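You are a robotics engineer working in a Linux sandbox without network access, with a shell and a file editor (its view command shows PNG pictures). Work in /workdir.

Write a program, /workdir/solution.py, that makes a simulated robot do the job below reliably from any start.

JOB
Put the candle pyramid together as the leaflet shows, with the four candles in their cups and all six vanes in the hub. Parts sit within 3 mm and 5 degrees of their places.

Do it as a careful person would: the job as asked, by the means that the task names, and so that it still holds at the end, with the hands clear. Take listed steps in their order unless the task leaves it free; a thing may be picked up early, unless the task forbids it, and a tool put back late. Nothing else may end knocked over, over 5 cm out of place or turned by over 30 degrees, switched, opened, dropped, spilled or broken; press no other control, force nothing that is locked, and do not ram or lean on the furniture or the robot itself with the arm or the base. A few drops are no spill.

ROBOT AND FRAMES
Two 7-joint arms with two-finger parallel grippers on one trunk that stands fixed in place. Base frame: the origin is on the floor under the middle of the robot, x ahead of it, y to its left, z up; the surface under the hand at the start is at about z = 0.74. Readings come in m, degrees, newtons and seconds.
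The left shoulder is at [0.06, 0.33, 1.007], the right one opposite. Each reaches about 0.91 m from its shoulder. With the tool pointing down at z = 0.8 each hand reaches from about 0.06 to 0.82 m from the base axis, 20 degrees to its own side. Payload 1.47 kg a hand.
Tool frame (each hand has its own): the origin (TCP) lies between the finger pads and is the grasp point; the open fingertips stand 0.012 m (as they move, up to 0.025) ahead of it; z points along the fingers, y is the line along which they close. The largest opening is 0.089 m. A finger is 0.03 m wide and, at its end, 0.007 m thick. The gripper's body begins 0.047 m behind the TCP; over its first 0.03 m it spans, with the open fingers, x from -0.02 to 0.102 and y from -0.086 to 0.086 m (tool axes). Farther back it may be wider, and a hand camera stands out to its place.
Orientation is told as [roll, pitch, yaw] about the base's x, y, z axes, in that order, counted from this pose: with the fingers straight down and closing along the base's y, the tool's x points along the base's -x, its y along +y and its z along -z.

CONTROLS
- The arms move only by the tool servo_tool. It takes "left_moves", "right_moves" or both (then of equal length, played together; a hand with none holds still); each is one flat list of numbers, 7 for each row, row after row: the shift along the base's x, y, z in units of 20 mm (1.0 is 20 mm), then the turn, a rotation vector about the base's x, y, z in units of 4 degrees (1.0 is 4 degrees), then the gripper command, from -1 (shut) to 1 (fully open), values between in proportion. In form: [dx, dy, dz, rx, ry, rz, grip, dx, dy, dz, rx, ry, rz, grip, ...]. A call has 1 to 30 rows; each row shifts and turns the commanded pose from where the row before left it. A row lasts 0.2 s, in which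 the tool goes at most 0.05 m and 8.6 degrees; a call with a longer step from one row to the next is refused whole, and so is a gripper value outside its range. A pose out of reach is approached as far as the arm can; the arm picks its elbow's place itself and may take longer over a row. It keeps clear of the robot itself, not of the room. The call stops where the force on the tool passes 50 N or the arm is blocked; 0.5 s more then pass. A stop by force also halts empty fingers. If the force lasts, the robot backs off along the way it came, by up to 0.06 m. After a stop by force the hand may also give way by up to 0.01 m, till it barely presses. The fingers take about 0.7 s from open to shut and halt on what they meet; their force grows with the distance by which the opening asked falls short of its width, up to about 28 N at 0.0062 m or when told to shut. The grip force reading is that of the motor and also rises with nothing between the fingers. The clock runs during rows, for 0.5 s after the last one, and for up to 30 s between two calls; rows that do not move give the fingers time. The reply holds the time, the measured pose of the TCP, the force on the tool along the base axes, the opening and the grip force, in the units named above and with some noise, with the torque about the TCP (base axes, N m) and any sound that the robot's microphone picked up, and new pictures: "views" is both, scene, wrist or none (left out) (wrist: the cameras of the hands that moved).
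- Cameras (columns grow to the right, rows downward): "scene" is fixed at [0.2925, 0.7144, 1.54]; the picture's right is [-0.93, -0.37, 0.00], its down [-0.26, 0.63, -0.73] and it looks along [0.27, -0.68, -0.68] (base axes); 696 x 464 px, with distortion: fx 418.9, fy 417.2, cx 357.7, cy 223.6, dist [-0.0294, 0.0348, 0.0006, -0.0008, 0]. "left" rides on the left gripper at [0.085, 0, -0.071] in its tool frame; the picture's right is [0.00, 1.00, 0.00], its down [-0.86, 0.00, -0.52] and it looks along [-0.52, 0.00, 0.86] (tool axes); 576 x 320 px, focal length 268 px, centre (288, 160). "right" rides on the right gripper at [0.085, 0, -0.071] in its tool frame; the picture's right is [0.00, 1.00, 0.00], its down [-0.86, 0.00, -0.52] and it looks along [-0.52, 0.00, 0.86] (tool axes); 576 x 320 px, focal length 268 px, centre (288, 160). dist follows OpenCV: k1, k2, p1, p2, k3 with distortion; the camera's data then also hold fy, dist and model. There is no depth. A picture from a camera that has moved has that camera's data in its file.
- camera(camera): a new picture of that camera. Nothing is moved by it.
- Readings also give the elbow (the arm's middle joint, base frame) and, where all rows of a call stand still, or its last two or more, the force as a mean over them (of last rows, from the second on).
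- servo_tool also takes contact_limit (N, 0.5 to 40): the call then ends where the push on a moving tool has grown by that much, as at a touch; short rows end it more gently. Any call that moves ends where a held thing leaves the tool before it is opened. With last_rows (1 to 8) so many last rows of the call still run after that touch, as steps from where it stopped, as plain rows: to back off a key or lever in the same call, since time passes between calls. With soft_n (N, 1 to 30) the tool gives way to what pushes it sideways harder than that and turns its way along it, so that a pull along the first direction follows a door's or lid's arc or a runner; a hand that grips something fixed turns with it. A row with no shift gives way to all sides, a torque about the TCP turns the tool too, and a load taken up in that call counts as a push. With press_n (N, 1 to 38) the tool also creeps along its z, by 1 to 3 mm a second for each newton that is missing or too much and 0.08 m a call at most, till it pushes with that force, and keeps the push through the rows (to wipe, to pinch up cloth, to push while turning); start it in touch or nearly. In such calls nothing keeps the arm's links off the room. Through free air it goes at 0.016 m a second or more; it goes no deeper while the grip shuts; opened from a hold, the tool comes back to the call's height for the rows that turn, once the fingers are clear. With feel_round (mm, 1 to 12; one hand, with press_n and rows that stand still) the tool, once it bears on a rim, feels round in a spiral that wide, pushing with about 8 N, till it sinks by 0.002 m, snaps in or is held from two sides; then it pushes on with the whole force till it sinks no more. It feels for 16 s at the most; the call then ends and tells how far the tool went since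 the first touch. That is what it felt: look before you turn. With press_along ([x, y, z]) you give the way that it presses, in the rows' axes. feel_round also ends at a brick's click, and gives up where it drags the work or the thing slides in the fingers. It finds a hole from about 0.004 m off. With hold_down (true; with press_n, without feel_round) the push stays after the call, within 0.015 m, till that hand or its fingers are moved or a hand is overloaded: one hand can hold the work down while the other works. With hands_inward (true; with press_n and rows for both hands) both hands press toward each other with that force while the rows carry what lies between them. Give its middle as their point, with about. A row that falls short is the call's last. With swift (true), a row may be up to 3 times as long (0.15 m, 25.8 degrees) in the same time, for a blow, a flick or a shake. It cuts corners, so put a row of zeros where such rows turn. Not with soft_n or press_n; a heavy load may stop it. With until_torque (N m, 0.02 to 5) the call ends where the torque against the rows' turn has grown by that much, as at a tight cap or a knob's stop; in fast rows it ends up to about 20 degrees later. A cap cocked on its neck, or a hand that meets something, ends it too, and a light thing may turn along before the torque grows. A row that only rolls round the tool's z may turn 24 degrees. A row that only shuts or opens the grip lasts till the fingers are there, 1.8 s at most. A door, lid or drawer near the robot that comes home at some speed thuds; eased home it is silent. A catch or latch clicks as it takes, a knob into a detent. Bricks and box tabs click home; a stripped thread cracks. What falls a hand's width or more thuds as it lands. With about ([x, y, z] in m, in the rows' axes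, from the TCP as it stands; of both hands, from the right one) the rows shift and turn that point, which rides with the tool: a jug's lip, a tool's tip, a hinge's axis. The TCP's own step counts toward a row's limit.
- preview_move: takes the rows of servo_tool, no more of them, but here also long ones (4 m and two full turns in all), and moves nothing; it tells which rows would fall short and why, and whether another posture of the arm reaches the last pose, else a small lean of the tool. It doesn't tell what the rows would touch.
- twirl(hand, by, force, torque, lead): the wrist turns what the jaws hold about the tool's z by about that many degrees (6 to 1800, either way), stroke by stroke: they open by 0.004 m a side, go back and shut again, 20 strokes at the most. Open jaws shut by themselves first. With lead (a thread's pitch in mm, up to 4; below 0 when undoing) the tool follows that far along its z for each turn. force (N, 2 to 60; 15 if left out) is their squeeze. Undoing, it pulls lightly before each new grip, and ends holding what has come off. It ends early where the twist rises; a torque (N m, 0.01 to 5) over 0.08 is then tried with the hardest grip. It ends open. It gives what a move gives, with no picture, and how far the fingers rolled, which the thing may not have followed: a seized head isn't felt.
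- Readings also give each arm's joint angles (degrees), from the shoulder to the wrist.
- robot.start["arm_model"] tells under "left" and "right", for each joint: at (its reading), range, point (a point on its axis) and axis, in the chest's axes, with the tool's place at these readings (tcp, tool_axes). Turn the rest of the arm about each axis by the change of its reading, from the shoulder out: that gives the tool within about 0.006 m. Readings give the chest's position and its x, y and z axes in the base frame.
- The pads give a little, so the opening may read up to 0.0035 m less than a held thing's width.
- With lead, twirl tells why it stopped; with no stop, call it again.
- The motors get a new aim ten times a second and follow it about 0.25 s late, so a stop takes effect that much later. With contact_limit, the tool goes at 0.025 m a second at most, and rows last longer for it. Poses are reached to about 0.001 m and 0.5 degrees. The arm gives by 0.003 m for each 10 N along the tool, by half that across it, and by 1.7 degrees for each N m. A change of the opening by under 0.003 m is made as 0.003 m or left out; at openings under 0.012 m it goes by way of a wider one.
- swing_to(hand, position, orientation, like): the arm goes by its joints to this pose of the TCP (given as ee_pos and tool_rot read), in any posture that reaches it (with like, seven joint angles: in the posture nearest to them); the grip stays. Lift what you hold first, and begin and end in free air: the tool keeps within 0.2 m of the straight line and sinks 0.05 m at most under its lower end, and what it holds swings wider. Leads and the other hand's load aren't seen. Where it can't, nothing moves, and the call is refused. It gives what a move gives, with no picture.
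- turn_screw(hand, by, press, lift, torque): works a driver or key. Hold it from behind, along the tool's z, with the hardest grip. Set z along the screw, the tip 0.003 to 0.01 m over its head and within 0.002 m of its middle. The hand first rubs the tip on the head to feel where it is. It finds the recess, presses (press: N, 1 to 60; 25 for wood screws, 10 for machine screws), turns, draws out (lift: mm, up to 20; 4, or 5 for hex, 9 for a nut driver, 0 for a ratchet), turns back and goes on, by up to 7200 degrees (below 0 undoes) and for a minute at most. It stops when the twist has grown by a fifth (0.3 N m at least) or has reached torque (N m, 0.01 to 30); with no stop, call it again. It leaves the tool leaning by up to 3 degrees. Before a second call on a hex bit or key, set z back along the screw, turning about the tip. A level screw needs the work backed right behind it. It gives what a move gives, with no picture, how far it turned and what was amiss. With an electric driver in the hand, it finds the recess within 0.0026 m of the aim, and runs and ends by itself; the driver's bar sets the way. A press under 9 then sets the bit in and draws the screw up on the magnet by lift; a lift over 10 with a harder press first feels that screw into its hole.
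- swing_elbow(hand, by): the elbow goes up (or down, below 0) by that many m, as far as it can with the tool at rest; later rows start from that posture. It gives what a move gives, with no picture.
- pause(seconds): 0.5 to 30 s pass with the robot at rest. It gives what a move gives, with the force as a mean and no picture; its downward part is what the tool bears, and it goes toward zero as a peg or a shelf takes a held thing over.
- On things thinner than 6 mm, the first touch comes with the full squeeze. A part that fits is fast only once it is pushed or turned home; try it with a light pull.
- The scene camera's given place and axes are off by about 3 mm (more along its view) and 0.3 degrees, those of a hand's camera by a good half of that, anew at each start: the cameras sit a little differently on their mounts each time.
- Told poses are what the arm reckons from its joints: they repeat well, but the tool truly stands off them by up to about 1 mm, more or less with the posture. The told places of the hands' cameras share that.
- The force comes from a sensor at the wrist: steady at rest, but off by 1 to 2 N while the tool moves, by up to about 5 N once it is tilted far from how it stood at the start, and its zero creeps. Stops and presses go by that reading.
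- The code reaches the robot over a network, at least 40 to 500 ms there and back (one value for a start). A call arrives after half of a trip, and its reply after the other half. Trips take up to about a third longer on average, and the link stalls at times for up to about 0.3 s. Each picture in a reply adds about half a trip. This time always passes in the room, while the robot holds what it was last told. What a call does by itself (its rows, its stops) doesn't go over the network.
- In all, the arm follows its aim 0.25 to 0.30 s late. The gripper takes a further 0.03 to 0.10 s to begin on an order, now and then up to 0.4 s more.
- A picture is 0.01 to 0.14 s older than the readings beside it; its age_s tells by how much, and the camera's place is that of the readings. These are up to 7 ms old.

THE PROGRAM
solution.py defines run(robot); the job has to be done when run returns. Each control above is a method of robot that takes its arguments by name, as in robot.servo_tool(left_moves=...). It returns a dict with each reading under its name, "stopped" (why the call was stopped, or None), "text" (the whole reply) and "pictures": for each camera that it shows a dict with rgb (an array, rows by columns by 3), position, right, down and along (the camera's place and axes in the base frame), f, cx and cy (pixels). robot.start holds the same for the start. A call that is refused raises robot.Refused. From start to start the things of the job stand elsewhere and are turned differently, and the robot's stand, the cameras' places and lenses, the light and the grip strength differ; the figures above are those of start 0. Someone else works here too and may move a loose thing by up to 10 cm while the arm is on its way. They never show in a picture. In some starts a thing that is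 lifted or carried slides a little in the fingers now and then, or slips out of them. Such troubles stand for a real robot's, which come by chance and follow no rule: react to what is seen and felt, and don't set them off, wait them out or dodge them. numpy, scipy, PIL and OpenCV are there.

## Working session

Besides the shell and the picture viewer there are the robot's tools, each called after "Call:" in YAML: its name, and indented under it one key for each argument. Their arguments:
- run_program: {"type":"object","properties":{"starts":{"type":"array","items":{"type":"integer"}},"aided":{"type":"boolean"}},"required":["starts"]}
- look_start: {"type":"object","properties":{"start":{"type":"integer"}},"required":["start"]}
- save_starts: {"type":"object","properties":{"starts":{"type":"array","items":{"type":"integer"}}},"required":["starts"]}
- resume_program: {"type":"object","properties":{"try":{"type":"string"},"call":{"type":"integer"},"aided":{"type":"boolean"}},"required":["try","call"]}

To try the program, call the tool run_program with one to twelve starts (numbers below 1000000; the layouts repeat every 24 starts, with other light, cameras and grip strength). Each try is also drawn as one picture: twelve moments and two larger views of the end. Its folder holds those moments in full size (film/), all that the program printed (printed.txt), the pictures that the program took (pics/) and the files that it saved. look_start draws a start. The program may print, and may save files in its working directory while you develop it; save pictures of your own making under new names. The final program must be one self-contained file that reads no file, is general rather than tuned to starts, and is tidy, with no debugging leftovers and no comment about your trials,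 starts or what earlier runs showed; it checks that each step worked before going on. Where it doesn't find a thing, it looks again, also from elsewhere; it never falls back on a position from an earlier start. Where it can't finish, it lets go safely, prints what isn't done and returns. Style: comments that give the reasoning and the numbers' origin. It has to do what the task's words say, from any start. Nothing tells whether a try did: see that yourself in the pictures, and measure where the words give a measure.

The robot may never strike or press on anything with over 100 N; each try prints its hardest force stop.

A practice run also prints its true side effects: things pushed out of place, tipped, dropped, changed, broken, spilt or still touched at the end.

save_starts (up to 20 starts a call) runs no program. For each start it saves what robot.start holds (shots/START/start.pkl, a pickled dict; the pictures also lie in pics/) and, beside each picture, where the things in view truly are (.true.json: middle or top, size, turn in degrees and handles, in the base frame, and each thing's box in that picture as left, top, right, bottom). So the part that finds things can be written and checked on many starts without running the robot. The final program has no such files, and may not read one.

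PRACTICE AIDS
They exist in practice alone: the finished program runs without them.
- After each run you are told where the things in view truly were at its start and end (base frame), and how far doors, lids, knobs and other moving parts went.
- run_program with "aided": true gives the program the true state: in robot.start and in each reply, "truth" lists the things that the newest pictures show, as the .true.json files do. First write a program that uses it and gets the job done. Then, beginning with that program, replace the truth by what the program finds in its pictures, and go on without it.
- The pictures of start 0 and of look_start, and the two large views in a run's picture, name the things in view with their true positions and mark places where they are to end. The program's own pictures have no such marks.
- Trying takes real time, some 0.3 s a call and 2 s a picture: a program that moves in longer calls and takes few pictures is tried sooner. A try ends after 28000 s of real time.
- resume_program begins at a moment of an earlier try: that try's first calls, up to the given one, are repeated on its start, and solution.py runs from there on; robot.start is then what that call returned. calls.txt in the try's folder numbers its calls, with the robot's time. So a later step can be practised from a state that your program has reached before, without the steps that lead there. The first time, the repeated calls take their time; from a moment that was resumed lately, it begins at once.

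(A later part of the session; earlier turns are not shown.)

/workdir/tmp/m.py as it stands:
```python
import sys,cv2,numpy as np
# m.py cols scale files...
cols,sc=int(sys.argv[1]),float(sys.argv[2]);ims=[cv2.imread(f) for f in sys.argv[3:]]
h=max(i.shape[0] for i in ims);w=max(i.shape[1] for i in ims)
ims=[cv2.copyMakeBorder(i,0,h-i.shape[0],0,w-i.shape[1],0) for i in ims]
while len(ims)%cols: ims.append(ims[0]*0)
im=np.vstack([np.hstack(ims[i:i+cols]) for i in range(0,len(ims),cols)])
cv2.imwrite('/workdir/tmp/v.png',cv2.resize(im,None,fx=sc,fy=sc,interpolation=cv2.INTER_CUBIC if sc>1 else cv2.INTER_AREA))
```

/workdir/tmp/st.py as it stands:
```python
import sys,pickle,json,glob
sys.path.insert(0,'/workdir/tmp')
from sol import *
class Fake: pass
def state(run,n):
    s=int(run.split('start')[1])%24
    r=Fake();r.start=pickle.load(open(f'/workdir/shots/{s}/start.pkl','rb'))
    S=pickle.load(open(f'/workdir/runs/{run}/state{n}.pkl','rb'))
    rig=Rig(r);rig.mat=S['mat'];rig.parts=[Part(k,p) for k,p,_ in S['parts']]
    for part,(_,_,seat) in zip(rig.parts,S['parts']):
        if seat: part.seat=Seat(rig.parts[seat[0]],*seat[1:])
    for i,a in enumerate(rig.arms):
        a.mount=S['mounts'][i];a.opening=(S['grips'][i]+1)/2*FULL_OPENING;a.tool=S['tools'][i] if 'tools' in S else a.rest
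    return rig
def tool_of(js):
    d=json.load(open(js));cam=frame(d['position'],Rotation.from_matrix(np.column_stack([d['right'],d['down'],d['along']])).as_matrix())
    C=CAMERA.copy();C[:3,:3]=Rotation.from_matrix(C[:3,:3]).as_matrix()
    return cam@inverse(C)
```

```bash
cd /workdir && cat src/f_plan.py
```

```text
# ---------------------------------------------------------------------------
# Planning: which hand takes a part, how, and which seat it goes to.
# ---------------------------------------------------------------------------

# The leaflet's steps in their order: what carries the part, its poses there, how far it slides in.
BAR_SEAT = SOCKET_TOP + PILLAR_LENGTH - 2 * PILLAR_TENON
SHAFT_OVER_BAR = BASE_TOP + SHAFT_LENGTH - BAR_SEAT
STEPS = {
    "turntable": ("base", [shift(z=BASE_TOP * MM)], BEARING_TOP - BASE_TOP),
    "tree": ("turntable", [shift(z=COLLAR_TOP * MM)], SHAFT_LENGTH - COLLAR_TOP),
    "pillar": ("base", [frame(np.r_[at, SOCKET_TOP - PILLAR_TENON] * MM) for at in SOCKETS], PILLAR_TENON),
    "bar": ("base", [shift(z=BAR_SEAT * MM)], SHAFT_OVER_BAR),
    "candle": ("base", [frame(np.r_[at, BASE_TOP] * MM) for at in CUPS], CUP_TOP - BASE_TOP),
    # The bar guides the shaft's top, and is much easier to see than the shaft itself.
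    "hub": ("bar", [shift(z=(SHAFT_OVER_BAR - HUB_BORE) * MM)], HUB_BORE),
    "vane": ("hub", [turn("z", angle) @ shift(SLOT_RADIUS * MM, 0, HUB_TOP * MM) for angle in range(0, 360, 60)],
             VANE_TENON)}
STAND_OFF = 0.06  # the fingers come and go along this straight way
HOVER = 0.025  # a part is brought this far over its seat's mouth, and lifted as far clear of a holder
LIFT = 0.022 + HOVER  # the turntable stands deepest in its holder


def free_seats(rig, kind):
    carrier, poses, depth = STEPS[kind]
    taken = [part.seat.local for part in rig.all_of(kind) if part.seat]
    return [Seat(rig.one(carrier), pose, depth * MM) for pose in poses if all(gap(pose, other) > 0.01 for other in taken)]


@functools.lru_cache(maxsize=None)
def spins(kind):
    """The turns about its z that make no difference to a part in its seat or in the fingers."""
    return np.array([turn("z", angle) for angle in range(0, 360, {"vane": 360, "bar": 180}.get(kind, 15))])


@functools.lru_cache(maxsize=None)
def symmetries(kind):
    """Pillars and the bar are also the same upside down."""
    middle = frame(SHAPES[kind].middle)
    flipped = middle @ turn("x", 180) @ inverse(middle) @ spins(kind)
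    return np.concatenate([spins(kind), flipped]) if kind in ("pillar", "bar") else spins(kind)


@dataclass(eq=False)
class Grip:
    tool: np.ndarray  # the tool's pose in the part's frame
    width: float  # of the part between the pads
    opening: float  # of the fingers as they come to it
    release: float  # and as they leave it in its seat; None if it can't be seated with this grip
    price: float
    rough: bool = False  # the pads don't lie flat on it, so it may turn as they close

    def spun(self, spin):
        return replace(self, tool=spin @ self.tool)

    def clears(self, shape):
        """Whether the open hand stays off the part itself."""
        hand = hand_spheres(round(self.opening, 3))
        return np.all(shape.distance(carry(self.tool, hand[:, :3]), np.full(len(hand), 0.06)) > hand[:, 3] + 0.002)


def grip_at(tips, lean, width, spare, release, price, within=np.eye(4)):
    """A grip that closes along y of the frame `within`, with the middle of the fingertips
    at `tips` (x and z, mm) and the fingers leaning from straight down towards +x."""
    tool = shift(tips[0] * MM, 0, tips[1] * MM) @ turn("y", -lean) @ TOOL_DOWN @ shift(z=-fingertip(width * MM))
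    return Grip(within @ tool, width * MM, (width + spare) * MM, release and (width + release) * MM, price)


def corner_offsets(lean):
    """How far a corner of the 30 mm wide fingertip lies beside and under its middle."""
    return 15 * abs(np.cos(np.radians(lean))), 15 * abs(np.sin(np.radians(lean)))


def round_grips(low, width, lying_height, leans=range(-45, 61, 15)):
    """Grips on a round part that reach down to z = low. The more the fingers lean, the farther
    past the axis they go, except for a part that lies on the mat: there they stop short of it."""
    for lean in leans:
        beside, under = corner_offsets(lean)
        past = np.sign(lean) * (abs(lean) / 3 - 15 + beside)
        # Fingers that lean forwards hide the part's foot from their own camera.
        yield grip_at((past, low + under), lean, width, 22, 18, (max(lean, 0) / 60) ** 2 + (lean / 90) ** 2)
    for lean in (-60, 45, 60, 75, 90):
        beside, under = corner_offsets(lean)
        yield grip_at((np.sign(lean) * (lying_height - 2 - beside), low + under), lean, width, 22, 18, 3.0)


def bar_grips():
    """Beside the middle hole, where the shaft comes through."""
    for x, lean in itertools.product((-40, 40), range(-45, 61, 15)):
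        yield grip_at((x, 2.5 + corner_offsets(lean)[1]), lean, 23.6, 22, 18, (lean / 40) ** 2)


def vane_grips():
    """A vane goes into the hub held by its block. One that lies on its side
    is taken by the blade and passed to the other hand."""
    for side, lean in itertools.product((1, -1), range(-45, 46, 15)):
        facing, under = turn("z", 90 - 90 * side), corner_offsets(lean)[1]
        # The fingers must fit between the blade's root and the blocks of the next vanes.
        for outward in (0.5, 2.5):
            yield grip_at((side * outward + 0.12 * lean, 3 + under), lean, 12, 16, 4, (lean / 35) ** 2, facing)
        for edge, x, depth in itertools.product((90, -90), (60, 78), (-4, 2)):
            across = BLADE @ shift(x * MM) @ turn("x", edge) @ facing
            yield grip_at((0, under - depth), lean, 2, 13, None, 0.3 - depth / 10 + (lean / 45) ** 2, across)


@functools.lru_cache(maxsize=None)
def grips(kind):
    # The heights leave the pads on the widest stretch near each part's top. The
    # tree is held from the side, because the shaft comes up through its tip.
    found = {"turntable": round_grips(178, 6, 9), "tree": round_grips(36.5, 32, 14, (-60, -45, -35, 50, 60, 70)),
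             "pillar": round_grips(116, 18, 9), "candle": round_grips(38, 14, 7), "hub": round_grips(26, 19.6, 14),
             "bar": bar_grips(), "vane": vane_grips()}[kind]
    return [grip for grip in found if grip.clears(SHAPES[kind])]


def rough_grips(rig, part, count=60000):
    """Grips drawn at random for a part that lies awkwardly. The fingers come from above and stay
    off the mat; their pads meet the part at two opposite spots, well inside their edges."""
    if tilt(part.pose) < 10 and over_mat(part) > 0.003:
        return []  # a part that is taken askew jams in its holder
    random = np.random.default_rng(0)
    points, normals = carry(part.pose, part.shape.surface[0]), part.shape.surface[1] @ part.pose[:3, :3].T
    chosen = random.choice(len(points), count)
    y = unit(normals[chosen] + random.normal(0, 0.2, (count, 3))) * random.choice((-1, 1), (count, 1))
    z = unit(y * y[:, 2:] - UP)
    lean = np.radians(random.uniform(-60, 60, (count, 1)))
    z = np.cos(lean) * z + np.sin(lean) * np.cross(y, z)
    tips = np.tile(np.eye(4), (count, 1, 1))
    tips[:, :3, :3] = np.stack([np.cross(y, z), y, z], axis=2)
    tips[:, :3, 3] = points[chosen] + tips[:, :3, 0] * random.uniform(-0.013, 0.013, (count, 1)) + z * 0.012
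    tips = tips[np.abs(y[:, 2]) < 0.7]
    tips = tips[np.min([arm.posture(tips @ shift(z=-0.025)).strain for arm in rig.arms], axis=0) < 1][:4000]

    def between_pads(pose, inset):
        local = carry(inverse(pose), points)
        return local[(np.abs(local[:, 0]) < 0.015 - inset) & (local[:, 2] < -inset) & (local[:, 2] > inset - 0.04)]

    found = []
    for pose in tips:
        across = between_pads(pose, 0)[:, 1]
        corners = list(itertools.product((-0.015, 0.015), (across.min() - 0.013, across.max() + 0.013), [0]))
        pose = shift(z=max(0, TABLE + 0.0012 - carry(pose, corners)[:, 2].min())) @ pose
        inner, outer = between_pads(pose, 0.0015), between_pads(pose, -0.0015)
        if len(inner) < 20:
            continue
        low, high = inner[:, 1].min(), inner[:, 1].max()
        sides = inner[inner[:, 1] < low + 0.001][:, ::2], inner[inner[:, 1] > high - 0.001][:, ::2]
        askew = cdist(*sides).min() / (high - low + 0.002)
        if askew < 0.3 and np.ptp(outer[:, 1]) - 0.003 < high - low < 0.06:
            width = np.ceil((high - low) / 0.003) * 0.003  # few sizes, so that many are checked at once
            tool = inverse(part.pose) @ pose @ shift(y=(low + high) / 2, z=-fingertip(width))
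            price = 2 + 5 * askew + 4 / np.sqrt(min(map(len, sides)))
            found.append(Grip(tool, width, width + 0.011, None, price, rough=True))
    return [grip for grip in found if grip.clears(part.shape)]


def station_costs(rig, arm, part, poses, choices, lift, releasing=False):
    """What it costs to take or leave the part at each pose (columns) with each grip (rows),
    coming straight along the fingers and lifting straight up, the other arm at rest."""
    prices = np.zeros((len(choices), len(poses)))
    tools = poses[None] @ np.array([grip.tool for grip in choices]).reshape(-1, 1, 4, 4)
    shut = np.array([grip.width for grip in choices])
    wide = np.array([grip.release if releasing else grip.opening for grip in choices])
    stages = [(tools, wide), (tools, shut)]
    stages += [(tools @ shift(z=-STAND_OFF * share), wide) for share in (1, 0.6, 0.3)]
    stages += [(shift(z=lift * share) @ tools, shut) for share in (1, 0.6, 0.3)]
    for stage, openings in stages:
        for opening in set(openings):
            open_ones = np.isfinite(prices) & (openings == opening)[:, None]
            if open_ones.any():
                price = rig.cost(arm, stage[open_ones], opening, ignore=[part],
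                                 other_tool=(rig.other(arm).rest, FULL_OPENING))
                prices[open_ones] = np.maximum(prices[open_ones], price)
    return prices + 3 * rig.times_failed(arm, tools)


def seat_costs(rig, arm, part, seats, choices):
    """Costs by grip, seat and spin."""
    poses = np.concatenate([seat.pose @ spins(part.kind) for seat in seats])
    prices = station_costs(rig, arm, part, poses, choices, seats[0].depth + HOVER, releasing=True)
    return prices.reshape(len(choices), len(seats), -1)


def ranked(prices):
    """The indices of the finite prices, the cheapest first."""
    order = np.argsort(prices, axis=None, kind="stable")[:np.isfinite(prices).sum()]
    return list(zip(*np.unravel_index(order, prices.shape)))


def hands_apart(first, second):
    """The spare room between two open hands on one part, the second also on its way in."""
    a, b = hand_spheres(round(first.opening, 3)), hand_spheres(round(second.opening, 3))
    need = (a[:, 3] + a[:, 4])[:, None] + b[:, 3] + b[:, 4]
    return min((cdist(carry(first.tool @ shift(z=-out), a[:, :3]), carry(second.tool @ shift(z=-back), b[:, :3]))
                - need).min() for out, back in ((0, 0), (0, 0.025), (0.025, 0)))


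def meetings(rig, part, giver, first, second):
    """Poses of the part at which one hand can pass it to the other, the best first.
    They are low and away from the pyramid, so that a part that slips does no harm."""
    taker, base = rig.other(giver), rig.one("base").pose[:2, 3]
    spots = np.array(list(itertools.product((0.3, 0.38, 0.46, 0.54), np.arange(-0.24, 0.25, 0.08), (0.92, 1.0, 1.1))))
    spots = spots[np.linalg.norm(spots[:, :2] - base, axis=1) > 0.17]
    turns = Rotation.random(300, random_state=0).as_matrix()
    poses = np.tile(np.eye(4), (len(spots) * len(turns), 1, 1))
    poses[:, :3, 3], poses[:, :3, :3] = np.repeat(spots, len(turns), axis=0), np.tile(turns, (len(spots), 1, 1))
    poses = poses @ frame(-part.shape.middle)
    pairs = ((giver, first), (taker, second))
    for arm, grip in pairs:  # the fingers point down or level, never back at their own shoulder
        along = (poses @ grip.tool)[:, :3, 2]
        poses = poses[(along[:, 2] < 0.1) & (along[:, 1] * arm.side < 0.3) & (along[:, 0] > -0.4)]
    prices = 4 * (poses[:, 2, 3] - 0.9)
    for arm, grip in pairs:
        for back in (0, STAND_OFF):
            strain = arm.posture(poses @ grip.tool @ shift(z=-back)).strain
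            prices += np.where(strain < 0.85, strain ** 2, np.inf)
    wanted = min(0.015, hands_apart(first, second) - 0.001)
    for (index,) in ranked(prices)[:100]:
        pose = poses[index]
        if all(rig.room(arm, np.array([pose @ grip.tool, pose @ grip.tool @ shift(z=-STAND_OFF)]), grip.opening,
                        ignore=[part], other_tool=(pose @ theirs.tool, theirs.opening)).min() > wanted
               for (arm, grip), (_, theirs) in (pairs, pairs[::-1])):
            yield pose


def mat_poses(rig, part, grip):
    """Poses in which the part would lie firmly on a free spot of the mat, away from its
    edges. Of those that look the same, the one is taken that has the hand uppermost."""
    rests = [min(rest @ symmetries(part.kind), key=lambda pose: (pose @ grip.tool)[2, 2]) for rest in FIRM.get(part.kind, [FLAT])]
    poses = np.array([shift(x, y, TABLE) @ turn("z", angle) @ frame(-carry(rest, part.shape.middle) * (1, 1, 0)) @ rest
                      for x in np.arange(max(0.32, rig.mat[0][0] + 0.08), 0.7, 0.07) for y in np.arange(-0.4, 0.41, 0.08)
                      for rest in rests for angle in range(0, 360, 30)])
    points = np.array([carry(pose, part_spheres(part.kind)) for pose in poses])
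    spare = np.full(points.shape[:2], np.inf)
    for other in rig.parts:
        if other is not part:
            local = carry(inverse(other.pose), points.reshape(-1, 3))
            spare = np.minimum(spare, other.shape.distance(local, np.full(len(local), 0.03)).reshape(spare.shape))
    return poses[spare.min(axis=1) > 0.025]


@dataclass
class Plan:
    price: float
    part: Part
    arm: Arm
    grip: Grip
    second: Grip = None  # the other hand's grip, if the part is passed on
    stop: np.ndarray = None  # its pose on the mat, if it is first laid down somewhere handier


class Planner:
    """Ways to bring a part to one of the free seats for its kind."""
    PASSING, LAYING_DOWN = 2.5, 4.0  # the prices of these detours

    def __init__(self, rig, part, seats):
        """Without seats, every grip that a part can be seated with is taken to work."""
        self.rig, self.kind = rig, part.kind
        finals = [grip for grip in grips(part.kind) if grip.release]
        self.placing = {arm: dict(zip(finals, seat_costs(rig, arm, part, seats, finals).min(axis=(1, 2))
                                      if seats else np.zeros(len(finals)))) for arm in rig.arms}

    def takes(self, part, pose, rough=False):
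        """(price, arm, grip, turn) for each way of taking the part up from this pose, the best first."""
        choices, turns = (rough_grips(self.rig, part), [np.eye(4)]) if rough else (grips(self.kind), symmetries(self.kind))
        found = []
        for arm in self.rig.arms:
            prices = station_costs(self.rig, arm, part, pose @ turns, choices, LIFT)
            found += [(prices[g, t] + choices[g].price, arm, choices[g], turns[t]) for g, t in ranked(prices)]
        return sorted(found, key=lambda take: take[0])

    def direct(self, part, takes):
        return [Plan(price + self.placing[arm].get(grip, np.inf), part, arm, grip.spun(spin))
                for price, arm, grip, spin in takes]

    def passed(self, part, takes, under):
        """The best plan with a handover that costs less than `under`, in a list."""
        options = []
        for price, arm, grip, spin in takes[:60]:
            seconds = sorted(((cost + second.price, second) for second, cost in self.placing[self.rig.other(arm)].items()),
                             key=lambda pair: pair[0])
            options += [Plan(price + cost + self.PASSING, part, arm, grip.spun(spin), second.spun(other_spin))
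                        for cost, second in seconds[:12] if price + cost + self.PASSING < under
                        for other_spin in spins(self.kind)[::1 + len(spins(self.kind)) // 8]]
        roomy = (plan for plan in sorted(options, key=lambda plan: plan.price)[:3000]
                 if hands_apart(plan.grip, plan.second) > 0.003)
        workable = (plan for plan in itertools.islice(roomy, 25)
                    if next(meetings(self.rig, part, plan.arm, plan.grip, plan.second), None) is not None)
        return list(itertools.islice(workable, 1))

    def from_pose(self, part, pose, under=np.inf):
        """The takes at this pose, and the plans that need no stop on the mat."""
        takes = self.takes(part, pose)
        found = self.direct(part, takes)
        return takes, found + self.passed(part, takes, min([under] + [plan.price for plan in found]))

    def laid_down(self, part, takes, under):
        """A plan with a stop on the mat that costs less than `under`, in a list."""
        random, found = np.random.default_rng(len(self.rig.failures)), []
        for price, arm, grip, spin in takes[:18:6]:
            grip = grip.spun(spin)
            poses = mat_poses(self.rig, part, grip)
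            putting = station_costs(self.rig, arm, part, shift(z=0.002) @ poses, [grip], LIFT)[0] + price + self.LAYING_DOWN
            # The easiest spots are much alike, so chance spreads the ones that are tried.
            for (index,) in ranked(putting + random.uniform(0, 3, len(poses)))[:12]:
                if putting[index] < under:
                    onward = self.from_pose(part, poses[index], under - putting[index])[1]
                    total = putting[index] + min((plan.price for plan in onward), default=np.inf)
                    if total < under:
                        under, found = total, [Plan(total, part, arm, grip, stop=poses[index])]
        return found

    def plans(self, parts):
        """The best few plans for any of these parts. Detours are looked at when nothing is easy."""
        found, takes = [], {}

        def cheapest():
            return min((plan.price for plan in found), default=np.inf)

        for part in parts:
            takes[part], more = self.from_pose(part, part.pose, cheapest())
            found += more
        for part in parts:
            if cheapest() > 7:
                rough = self.takes(part, part.pose, rough=True)
                ways = sorted(takes[part] + rough, key=lambda take: take[0])
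                found += self.passed(part, rough, cheapest())
                found += self.laid_down(part, ways, cheapest())
        return sorted((plan for plan in found if plan.price < np.inf), key=lambda plan: plan.price)[:12]


def early_move(rig, part):
    """A plan that lays a part somewhere handier, if the finished pyramid would stand in its way."""
    planner, pyramid = Planner(rig, part, []), Part("pyramid", rig.one("base").pose)

    def ways():
        found = planner.takes(part, part.pose)
        if not found or found[0][0] > 5:
            found = sorted(found + planner.takes(part, part.pose, rough=True), key=lambda take: take[0])
        return found

    now = ways()
    rig.parts.append(pyramid)
    later = ways()
    hindered = now and (not later or later[0][0] > now[0][0] + 3)
    found = planner.laid_down(part, now, np.inf) if hindered else []
    rig.parts.remove(pyramid)
    return found
```

```bash
cd /workdir && P=runs/043_start4026/pics; ls $P | grep png | sort -V | awk -F_ '$1>=680 && $1<=1115' | tr '\n' ' ' | cut -c1-2500; python3 tmp/m.py 3 0.9 $P/754_*.png $P/806_*.png $P/888_*.png $P/885_*.png $P/983_*.png $P/990_*.png $P/998_*.png $P/1066_*.png $P/1067_*.png
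```

```text
684_left.png 687_left.png 690_left.png 693_left.png 696_left.png 699_left.png 704_left.png 717_right.png 718_left.png 734_right.png 735_left.png 737_right.png 738_left.png 745_right.png 746_left.png 749_right.png 750_left.png 755_left.png 770_right.png 771_left.png 790_right.png 791_left.png 793_right.png 794_left.png 800_right.png 801_left.png 804_right.png 805_left.png 810_left.png 822_right.png 825_right.png 828_right.png 831_right.png 834_right.png 837_right.png 843_left.png 846_left.png 849_left.png 852_left.png 855_left.png 858_left.png 864_left.png 875_right.png 876_left.png 892_right.png 893_left.png 895_right.png 896_left.png 899_right.png 900_left.png 904_right.png 905_left.png 913_right.png 916_right.png 919_right.png 922_right.png 925_right.png 928_right.png 935_left.png 938_left.png 941_left.png 944_left.png 947_left.png 950_left.png 956_right.png 959_right.png 963_right.png 966_right.png 969_right.png 972_right.png 978_left.png 981_left.png 984_left.png 987_left.png 990_left.png 993_left.png 1000_right.png 1003_right.png 1006_right.png 1009_right.png 1012_right.png 1015_right.png 1022_left.png 1025_left.png 1028_left.png 1031_left.png 1035_left.png 1038_left.png 1044_left.png 1051_left.png 1059_left.png 1065_right.png 1068_right.png 1071_right.png 1074_right.png 1077_right.png 1080_right.png 1087_left.png 1090_left.png 1093_left.png 1096_left.png 1099_left.png 1102_left.png 1109_left.png [ WARN:0@0.006] global loadsave.cpp:275 findDecoder imread_('runs/043_start4026/pics/754_*.png'): can't open/read file: check file path/integrity
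[ WARN:0@0.006] global loadsave.cpp:275 findDecoder imread_('runs/043_start4026/pics/806_*.png'): can't open/read file: check file path/integrity
[ WARN:0@0.006] global loadsave.cpp:275 findDecoder imread_('runs/043_start4026/pics/888_*.png'): can't open/read file: check file path/integrity
[ WARN:0@0.006] global loadsave.cpp:275 findDecoder imread_('runs/043_start4026/pics/885_*.png'): can't open/read file: check file path/integrity
[ WARN:0@0.006] global loadsave.cpp:275 findDecoder imread_('runs/043_start4026/pics/983_*.png'): can't open/read file: check file path/integrity
[ WARN:0@0.012] global loadsave.cpp:275 findDecoder imread_('runs/043_start4026/pics/998_*.png'): can't open/read file: check file path/integrity
[ WARN:0@0.012] global loadsave.cpp:275 findDecoder imread_('runs/043_start4026/pics/1066_*.png'): can't open/read file: check file path/integrity
[ WARN:0@0.012] global loadsave.cpp:275 findDecoder imread_('runs/043_start4026/pics/1067_*.png'): can't open/read file: check file path/integrity
Traceback (most recent call last):
  File "/workdir/tmp/m.py", line 4, in <module>
    h=max(i.shape[0] for i in ims);w=max(i.shape[1] for i in ims)
  File "/workdir/tmp/m.py", line 4, in <genexpr>
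    h=max(i.shape[0] for i in ims);w=max(i.shape[1] for i in ims)
          ^^^^^^^
AttributeError: 'NoneType' object has no attribute 'shape'
```

View /workdir/tmp/v.png

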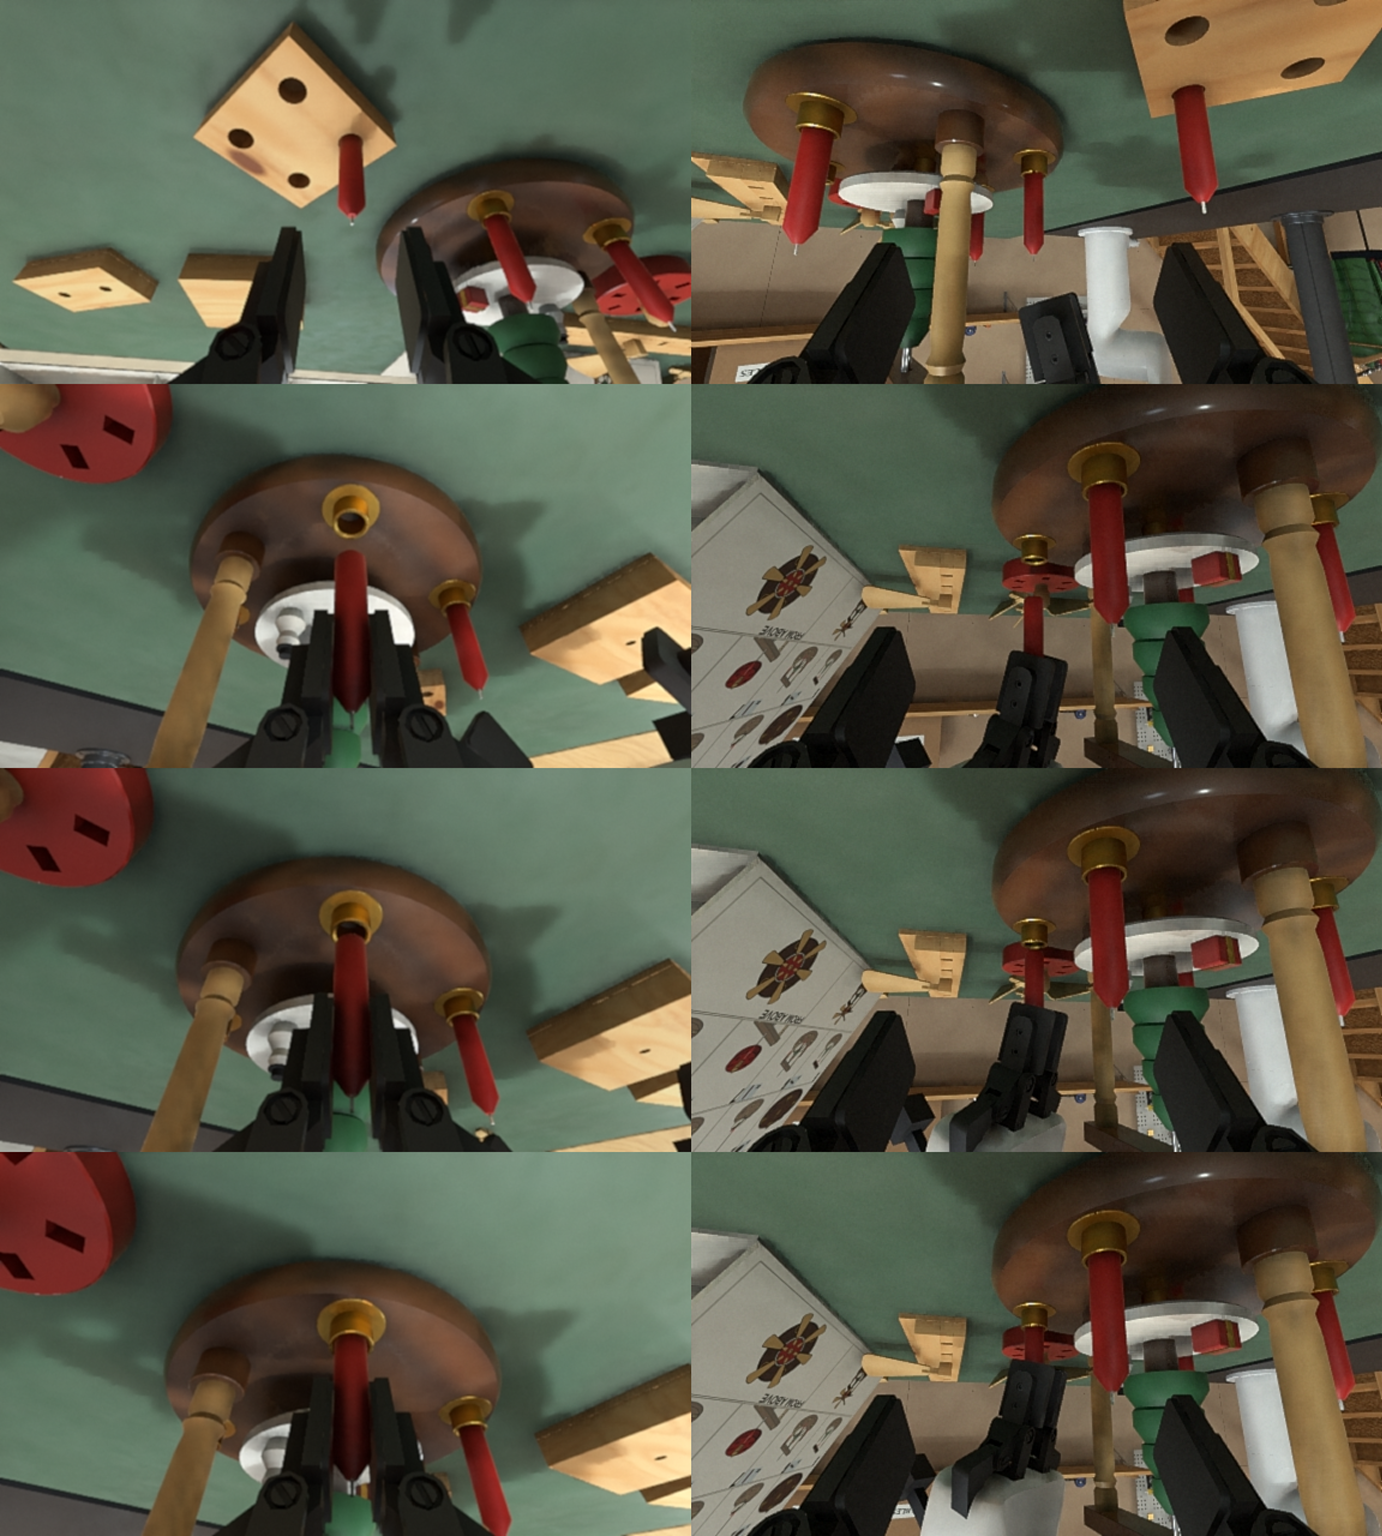

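```bash
cd /workdir && P=runs/043_start4026/pics; ls $P | grep png | sort -V | awk -F_ '$1>=1105' | tr '\n' ' ' | cut -c1-1000; python3 tmp/m.py 3 0.8 $P/810_left.png $P/864_left.png $P/935_left.png $P/938_left.png $P/947_left.png $P/950_left.png $P/1044_left.png $P/1051_left.png $P/1059_left.png
```

```text
1109_left.png 1128_right.png 1129_left.png 1145_right.png 1148_right.png 1151_right.png 1154_right.png 1157_right.png 1160_right.png 1172_left.png 1175_left.png 1186_right.png 1187_left.png 1212_right.png 1213_left.png 1215_right.png 1216_left.png 1219_right.png 1220_left.png 1223_right.png 1224_left.png 1234_right.png 1240_right.png 1245_left.png 1251_left.png 
```

View /workdir/tmp/v.png

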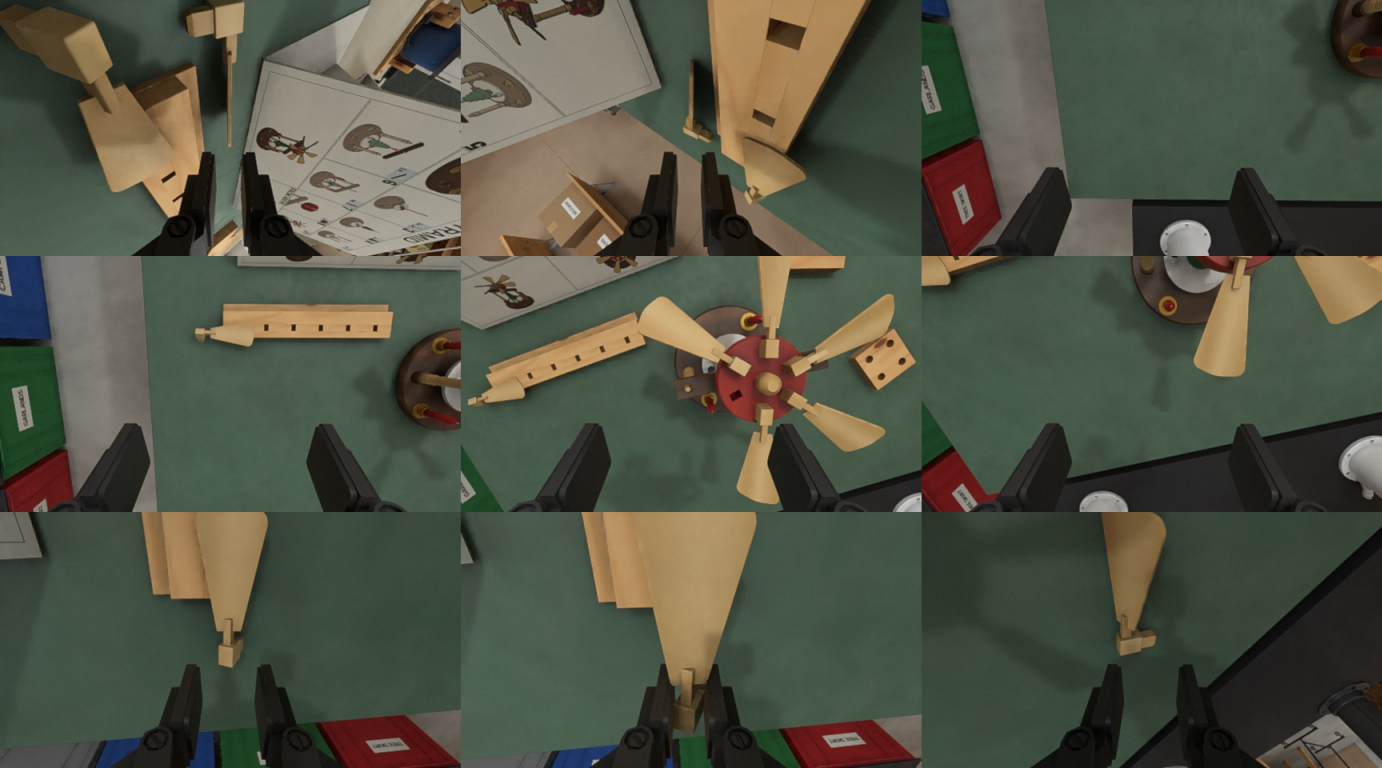

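```bash
cd /workdir && ls -t tmp/*.py | head -30; sed -n 1,75p src/c_vision.py; sed -n 250,379p src/d_search.py
```

```text
tmp/final_043.py
tmp/sol.py
tmp/t_p.py
tmp/final_036.py
tmp/t_all.py
tmp/t_e2.py
tmp/t_e3.py
tmp/t_ee.py
tmp/t_aw.py
tmp/t_neg.py
tmp/t_f.py
tmp/cases.py
tmp/final_032.py
tmp/t_sv.py
tmp/x.py
tmp/final_029.py
tmp/t_w.py
tmp/t_lab.py
tmp/t_probe.py
tmp/t_seat.py
tmp/b_r2.py
tmp/b_routes.py
tmp/sol_old.py
tmp/mk_routes.py
tmp/t_back.py
tmp/cand_022.py
tmp/e3.py
tmp/cand_021.py
tmp/e2.py
tmp/t_route.py


# ---------------------------------------------------------------------------
# Pictures, and fitting a shape's edges to them.
# ---------------------------------------------------------------------------

COLOURS = ["unseen", "other", "mat", "fir", "red", "white", "dark", "light"]  # brass counts as light wood
# A share of a part's edges. Shadow and blur hide up to half of them; grain and clutter mimic under a third.
CLEARLY_SHOWN = 0.4


class View:
    """A hand camera's picture, with where the camera, its own fingers and the other hand stood."""

    def __init__(self, picture, arm, other):
        axes = np.column_stack([picture["right"], picture["down"], picture["along"]])
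        self.told = frame(picture["position"], Rotation.from_matrix(axes).as_matrix())
        self.pose = self.told @ arm.mount
        self.arm, self.tool, self.opening = arm, arm.tool, arm.opening
        self.hands = arm.outline[:1] + other.outline
        self.focal = picture["f"]
        self.centre = np.array([picture["cx"], picture["cy"]]) - 0.5  # as an array index
        self.rgb = np.asarray(picture["rgb"])
        self.size = np.array(self.rgb.shape[1::-1])

    @property
    def eye(self):
        return self.pose[:3, 3]

    @property
    def projection(self):
        """The 3 x 4 matrix that takes points of the room to pixels."""
        return np.c_[self.focal * np.eye(3, 2), [*self.centre, 1]] @ inverse(self.pose)[:3]

    def project(self, points):
        local = (points - self.eye) @ self.pose[:3, :3]
        return self.centre + self.focal * local[..., :2] / np.maximum(local[..., 2:], 1e-3)

    def covers(self, pixels, border=2):
        return np.all((pixels >= border) & (pixels <= self.size - 1 - border), axis=-1)

    def onto(self, pixels, height):
        """Where the sight lines of these pixels meet the level plane at this height."""
        flat = (np.asarray(pixels, float) - self.centre) / self.focal
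        sight = np.concatenate([flat, np.ones_like(flat[..., :1])], axis=-1) @ self.pose[:3, :3].T
        return self.eye + sight * (height - self.eye[2]) / np.minimum(sight[..., 2:], -1e-3)

    def sees(self, points, blockers, fingers=True):
        """Which points lie in the picture with no (shape, pose) and no hand in front of them."""
        seen = self.covers(self.project(points))
        for shape, pose in self.hands[0 if fingers else 1:] + list(blockers):
            back = inverse(pose)
            seen[seen] = ~shape.hides(carry(back, points[seen]), carry(back, self.eye))
        return seen

    def edges_of(self, shape, pose, blockers, fingers=True):
        """The shape's visible edge points and directions, in its own frame."""
        eye = carry(inverse(pose), self.eye)
        points, tangents = shape.contour(eye)
        ends = points + (points - eye) * bool(shape.plain)  # on an outline, the sight line goes on past the body
        seen = ~shape.hides(ends, eye)
        seen[seen] = self.sees(carry(pose, points[seen]), blockers, fingers)
        return points[seen], tangents[seen]

    def silhouette(self, solids, pose, border):
        """The pixels that these solids cover, and a border round them."""
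        mask = np.zeros(self.rgb.shape[:2], np.uint8)
        for solid in solids:
            corners = carry(pose, solid.corners)
            corners = corners[(corners - self.eye) @ self.pose[:3, 2] > 0.01]
            if len(corners) > 2:
                cv2.fillConvexPoly(mask, cv2.convexHull(self.project(corners).round().astype(np.int32)), 1)
        return cv2.dilate(mask, cv2.getStructuringElement(cv2.MORPH_ELLIPSE, (2 * border + 1,) * 2)) > 0

                    or len(turns) >= self.headings(index) or min(turns, default=180) < 10:
                continue
            tried.append((index, middle, pose))
            pose = self.climb(index, pose)
            views = self.votes.nearest_views(Part(self.kind, pose), blockers)
            fit = fit_pose(self.shape, pose, views, self.freedom(index), frame(middle), blockers, reach=4)
            if len(fit.shown) > 30 and not clashes(Part(self.kind, fit.pose), known):
                matches.append(Match(Part(self.kind, fit.pose), fit.support, self.scores(index, [fit.pose])[0]))
                dbg("      try", self.kind, index, "%.2f %.2f %.2f" % (score, matches[-1].colours, fit.support), middle.round(3), round(heading(fit.pose)), round(tilt(fit.pose)))  #D
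        return max(matches, key=lambda match: match.quality)

    def headings(self, index):
        """How many headings are worth a try at one place: colours don't show the hub's slots."""
        return 4 if self.kind == "hub" else 1 if self.upright(index) and self.kind in ROUND else 2


class FallenSearch:
    """The hunt for a part that has fallen onto or against something, and may lie at any height and slant.
    Random poses are bred to cover its colour where no known thing accounts for that; its edges then decide."""

    def __init__(self, votes, kind):
        self.votes, self.kind, self.shape = votes, kind, SHAPES[kind]
        colour = self.shape.solids[0].colour
        self.worths = [cv2.GaussianBlur(worth, (0, 0), 1) for worth in votes.worths(colour, 0)]
        points, normals = strewn([solid for solid in self.shape.solids if solid.colour == colour], 150)
        outer = self.shape.distance(points + MM * normals, np.full(len(points), MM)) > 0
        self.centre = points[outer].mean(axis=0)
        self.points, self.normals = points[outer] - self.centre, normals[outer]

    def scores(self, places, turns):
        """The worth of the pixels that the part covers, for each place of its centre and turn about it."""
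        axes = turns.as_matrix().transpose(0, 2, 1)
        points, normals, total = self.points @ axes + places[:, None], self.normals @ axes, np.zeros(len(places))
        for view, worth in zip(self.votes.views, self.worths):
            shown = view.covers(view.project(places))
            values = ndimage.map_coordinates(worth, view.project(points[shown]).transpose(2, 0, 1)[::-1], order=1)
            facing = np.abs(np.einsum("nkd,nd->nk", normals[shown], unit(places[shown] - view.eye)))
            total[shown] += np.mean(facing * np.where(points[shown, :, 2] > TABLE - 0.002, values, -1.5), axis=1)
        return total

    def guesses(self, count=3000):
        """Poses, the best first. They start where the colour has the most votes, up to the pyramid's top."""
        random = np.random.default_rng(len(self.votes.views))
        tally = self.votes.gather(self.worths, levels=72)
        cells = np.argwhere(tally >= 0.5 * tally.max())
        places = self.votes.origin + self.votes.pitch * random.choice(cells, count)
        turns, scores = Rotation.random(count, random_state=random), np.full(count, -np.inf)
        for size in np.geomspace(1, 0.1, 200):
            steps = random.normal(size=(len(places), 6)) * spread(6, 25) * size * (random.random((len(places), 6)) < 0.5)
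            new_places, new_turns = places + steps[:, :3], turns * Rotation.from_rotvec(steps[:, 3:])
            new_scores = self.scores(new_places, new_turns)
            better = np.arange(len(places)) + len(places) * (new_scores > scores)
            scores = np.r_[scores, new_scores]
            kept = better[np.argsort(-scores[better])[:max(40, int(0.9 * len(places)))]]
            places, turns, scores = np.r_[places, new_places][kept], Rotation.concatenate([turns, new_turns])[kept], scores[kept]
        return [frame(place, axes) @ frame(-self.centre) for place, axes in zip(places, turns.as_matrix())]

    def best(self, known, tries=4):
        """The best match that isn't one of the known things. Colours hardly tell which way round it lies."""
        blockers = [(part.shape, part.pose) for part in known]
        main = self.shape.solids[0].corners
        flips = [frame(main.mean(axis=0)) @ nudge(np.r_[0, 0, 0, np.pi * axis]) @ frame(-main.mean(axis=0))
                 for axis in (0 * UP, *np.linalg.svd(main - main.mean(axis=0))[2])]
        distinct, matches = [], [(0.0, Match())]
        for pose in self.guesses():
            if all(cdist(carry(pose, main), carry(other, main)).min(axis=1).max() > 0.008 for other in distinct):
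                distinct.append(pose)
        for pose in (pose @ flip for pose in distinct[:tries] for flip in flips):
            views = self.votes.nearest_views(Part(self.kind, pose), blockers)
            for reach in (10, 6):
                fit = fit_pose(self.shape, pose, views, spread(4, 8), frame(carry(pose, self.centre)), blockers, reach)
                pose = fit.pose
            part = Part(self.kind, pose)
            dbg("      fallen", self.kind, "%.2f %.2f" % (fill(views, part, blockers), fit.support), len(fit.shown), part.middle.round(3), round(heading(fit.pose)), round(tilt(fit.pose)))  #D
            if over_mat(part) > -0.003 and fill(views, part, blockers) > 0.7 and not clashes(part, known):
                # Counted are the edges that show beyond chance, so that nothing is gained by hiding in another thing.
                matches.append(((fit.support - 0.3) * len(fit.shown), Match(part, fit.support)))
        return max(matches, key=lambda pair: pair[0])[1]


def wick_first(views, candle):
    """From afar a candle's outline is much the same both ways round, but its wick shows as a bright speck."""
    def speck(view, pose):
        specks = ndimage.maximum_filter(ndimage.white_tophat(np.float32(view.rgb[..., 2]), 5), 3)
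        return ndimage.map_coordinates(specks, view.project(carry(pose, [(0, 0, 72.5 * MM)])).T[::-1], order=1)[0]

    ways = candle.pose, candle.pose @ shift(z=68 * MM) @ turn("x", 180)
    dbg("   wick", [[round(float(speck(view, pose))) for view in views] for pose in ways])  #D
    return Part("candle", max(ways, key=lambda pose: sum(speck(view, pose) for view in views)))


KIT = {"base": 1, "hub": 1, "turntable": 1, "tree": 1, "bar": 1, "candle": 4, "vane": 6, "pillar": 2}


def take_stock(votes, known):
    """Add what the votes show to the known things. Light wood comes last: first the
    holders with what stands in them, so that only loose pieces are left over."""
    def add(part):
        if part.kind == "candle" and tilt(part.pose) > 25:
            part = wick_first(votes.views, part)
        votes.claim(part)
        known.append(part)

    def hunt(kinds, least):
        for kind in kinds:
            while sum(part.kind == kind for part in known) < KIT.get(kind, 1):
                match = Search(votes, kind).best(known)
                dbg("   found", kind, "%.2f edges %.2f" % (match.quality, match.edges), match.part and match.part.middle.round(3))  #D
                # A true match mostly shows two thirds of its edges; a false one with so much freedom, under half.
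                fallen = FallenSearch(votes, kind).best(known) if kind in STEPS and match.edges < 0.6 else Match()
                if fallen.part: dbg("   FALLEN", kind, "%.2f" % fallen.edges, fallen.part.middle.round(3), round(tilt(fallen.part.pose)))  #D
                if fallen.edges > max(match.edges + 0.1, 0.53 * least):
                    add(fallen.part)
                elif match.quality > least:
                    add(match.part)
                else:
                    break

    for part in known:
        votes.claim(part)
    # A match earns up to 1 for its colours and 1 for its edges. Half of that is asked for; less in the rare
    # colours, where nothing else is like it. One block is much like another, so the clear ones come first.
    hunt(("base", "hub", "turntable", "bar", "candle"), 0.9)
    hunt(("tree",), 0.65)
    hunt(HOLDERS, 1.25)
    hunt(HOLDERS, 1.05)
    for holder in [part for part in known if part.kind in SEATS]:
        for part in votes.seated(holder, known):
            add(part)
    hunt(("vane", "pillar"), 1.0)
```

```bash
cd /workdir && cat tmp/cases.py | head -60; echo ------; cat tmp/t_f.py | head -40; echo -----; cat tmp/t_aw.py | head -60
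```

```text
import sys,os
sys.path.insert(0,'/workdir/tmp')
from t_sv import *
os.chdir('/tmp')
def quiet(): sol.dbg=lambda *a:None
def loud(): sol.dbg=lambda *a: None if a[0].strip().startswith(('fit',)) or 'sup' in a[0] else print(*a)
def pack(rig): return dict(parts=[(p.kind,p.pose,p.seat and (rig.parts.index(p.seat.carrier),p.seat.local,p.seat.depth)) for p in rig.parts],mat=rig.mat,mounts=[a.mount for a in rig.arms])
def unpack(run,S):
    rig=new_rig(run);rig.mat=S['mat'];rig.parts=[Part(k,p) for k,p,_ in S['parts']];rig.room_made=True
    for part,(_,_,seat) in zip(rig.parts,S['parts']):
        if seat: part.seat=Seat(rig.parts[seat[0]],*seat[1:])
    for a,m in zip(rig.arms,S['mounts']): a.mount=m
    return rig
if __name__=='__main__':
    run='032_start2021';rig=new_rig(run);quiet();replay(rig,run,(15,56))
    for kind,i in (('turntable',0),('tree',0),('pillar',None)):
        seats=free_seats(rig,kind);s=seats[0] if i==0 else min(seats,key=lambda s:s.pose[1,3])
        p=rig.one(kind);p.seat=s;p.pose=s.pose
    rig.parts.remove([p for p in rig.all_of('pillar') if not p.seat][0])
    pickle.dump(pack(rig),open('/workdir/tmp/c2021.pkl','wb'))
    loud();replay(rig,run,(222,260))
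------
from cases import *
def span(run,n):
    t=pickle.load(open(f'/workdir/runs/{run}/state{n}.pkl','rb'))['t']
    calls=[l.split() for l in open(f'/workdir/runs/{run}/calls.txt') if l[0].isdigit()]
    k=sum(c[3]=='camera' and float(c[1])<=t+0.05 for c in calls)
    nums=sorted(int(f.split('/')[-1].split('_')[0]) for f in glob.glob(f'/workdir/runs/{run}/pics/*.png'));nums=[x for x in nums if x]
    return nums[k],nums[k+11]
if __name__=='__main__':
  loud()
  for run,n in (('031_start54',26),('031_start48',17)):
    t=time.process_time();rig=state(run,n);print(span(run,n));replay(rig,run,span(run,n));print('cpu',time.process_time()-t,rss())
  run='032_start2021';replay(unpack(run,pickle.load(open('/workdir/tmp/c2021.pkl','rb'))),run,(222,260))
-----
from t_f import *
import re
def cases(run):
    n=0
    for i,l in enumerate(open(f'/workdir/runs/{run}/log.txt')):
        if l.startswith('CHECKPOINT'): n=int(l.split()[1])
        if 'TROUBLE DROP' in l: yield i+1,n+1,l.split()[2],eval(l[l.index('['):])
if __name__=='__main__':
  for a in sys.argv[1:]:
    if a[0]=='-': continue
    s,*lines=a.split(':');run=s if '_' in s else '035_start'+s
    for line,n,kind,tr in cases(run):
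        if lines and str(line) not in lines: continue
        log=[];sol.dbg=lambda *a: log.append(' '.join(map(str,a)))
        rig=state(run,n);old=list(rig.parts);sp=span(run,n);replay(rig,run,sp)
        new=[p for p in rig.all_of(kind) if p not in old]
        err=min([np.linalg.norm(p.middle-t[0])*1000 for p in new for t in tr[-1:]],default=999)
        print(s,line,kind,'err %.0f'%err,*([sp,tr] if err>4 else []),flush=True)
        if '-v' in sys.argv or err>4: print('\n'.join(l for l in log if re.match(r'\s*(found|FALLEN|GONE'+('|fallen' if '-v' in sys.argv else '')+') '+kind+' [^b]',l)))
```

```bash
cd /workdir && cat tmp/t_sv.py | head -50; cmp solution.py tmp/final_043.py && echo same; diff -r src tmp/src_043 && echo srcsame
```

```text
import sys,resource,time
sys.path.insert(0,'/workdir/tmp')
from st import *
import sol
from PIL import Image
def rss(): return resource.getrusage(resource.RUSAGE_SELF).ru_maxrss//1024
def new_rig(run):
    r=Fake();r.start=pickle.load(open(f"/workdir/shots/{int(run.split('start')[1])%24}/start.pkl",'rb'));rig=Rig(r)
    for a in rig.arms: a.tool=a.rest
    return rig
def load(rig,run,lo,hi):
    by={a:[] for a in rig.arms}
    for f in sorted(glob.glob(f'/workdir/runs/{run}/pics/*t.json'),key=lambda f:int(f.split('/')[-1].split('_')[0])):
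        n,name=f.split('/')[-1][:-5].split('_')
        if lo<=int(n)<=hi:
            a=rig.arms[name=='left'];d=json.load(open(f));d['rgb']=np.array(Image.open(f[:-4]+'png').convert('RGB'))
            a.tool=tool_of(f);a.opening=FULL_OPENING;v=View(d,a,rig.other(a));a.tool=a.rest;v.number=int(n);v.truth=[];by[a].append(v)
    return {a:v for a,v in by.items() if v}
def replay(rig,run,*spans):
    spans=list(spans)
    class Out(Exception): pass
    def lo(rig,spots):
        if not spans: raise Out
        return load(rig,run,*spans.pop(0))
    sol.look_over=lo
    try: survey(rig)
    except Out: print('   (wants another look)')
if __name__=='__main__':
    import os;os.chdir('/tmp')
    run=sys.argv[1];rig=new_rig(run);print('rss',rss())
    sol.dbg=lambda *a: None if a[0].strip().startswith(('try','fit')) and '-v' not in sys.argv else print(*a)
    for s in sys.argv[2:]:
        if s[0]=='-': continue
        t=time.process_time();replay(rig,run,*[tuple(map(int,x.split('-'))) for x in s.split(',')]);print('rss',rss(),'cpu %.1f'%(time.process_time()-t))
same
srcsame
```

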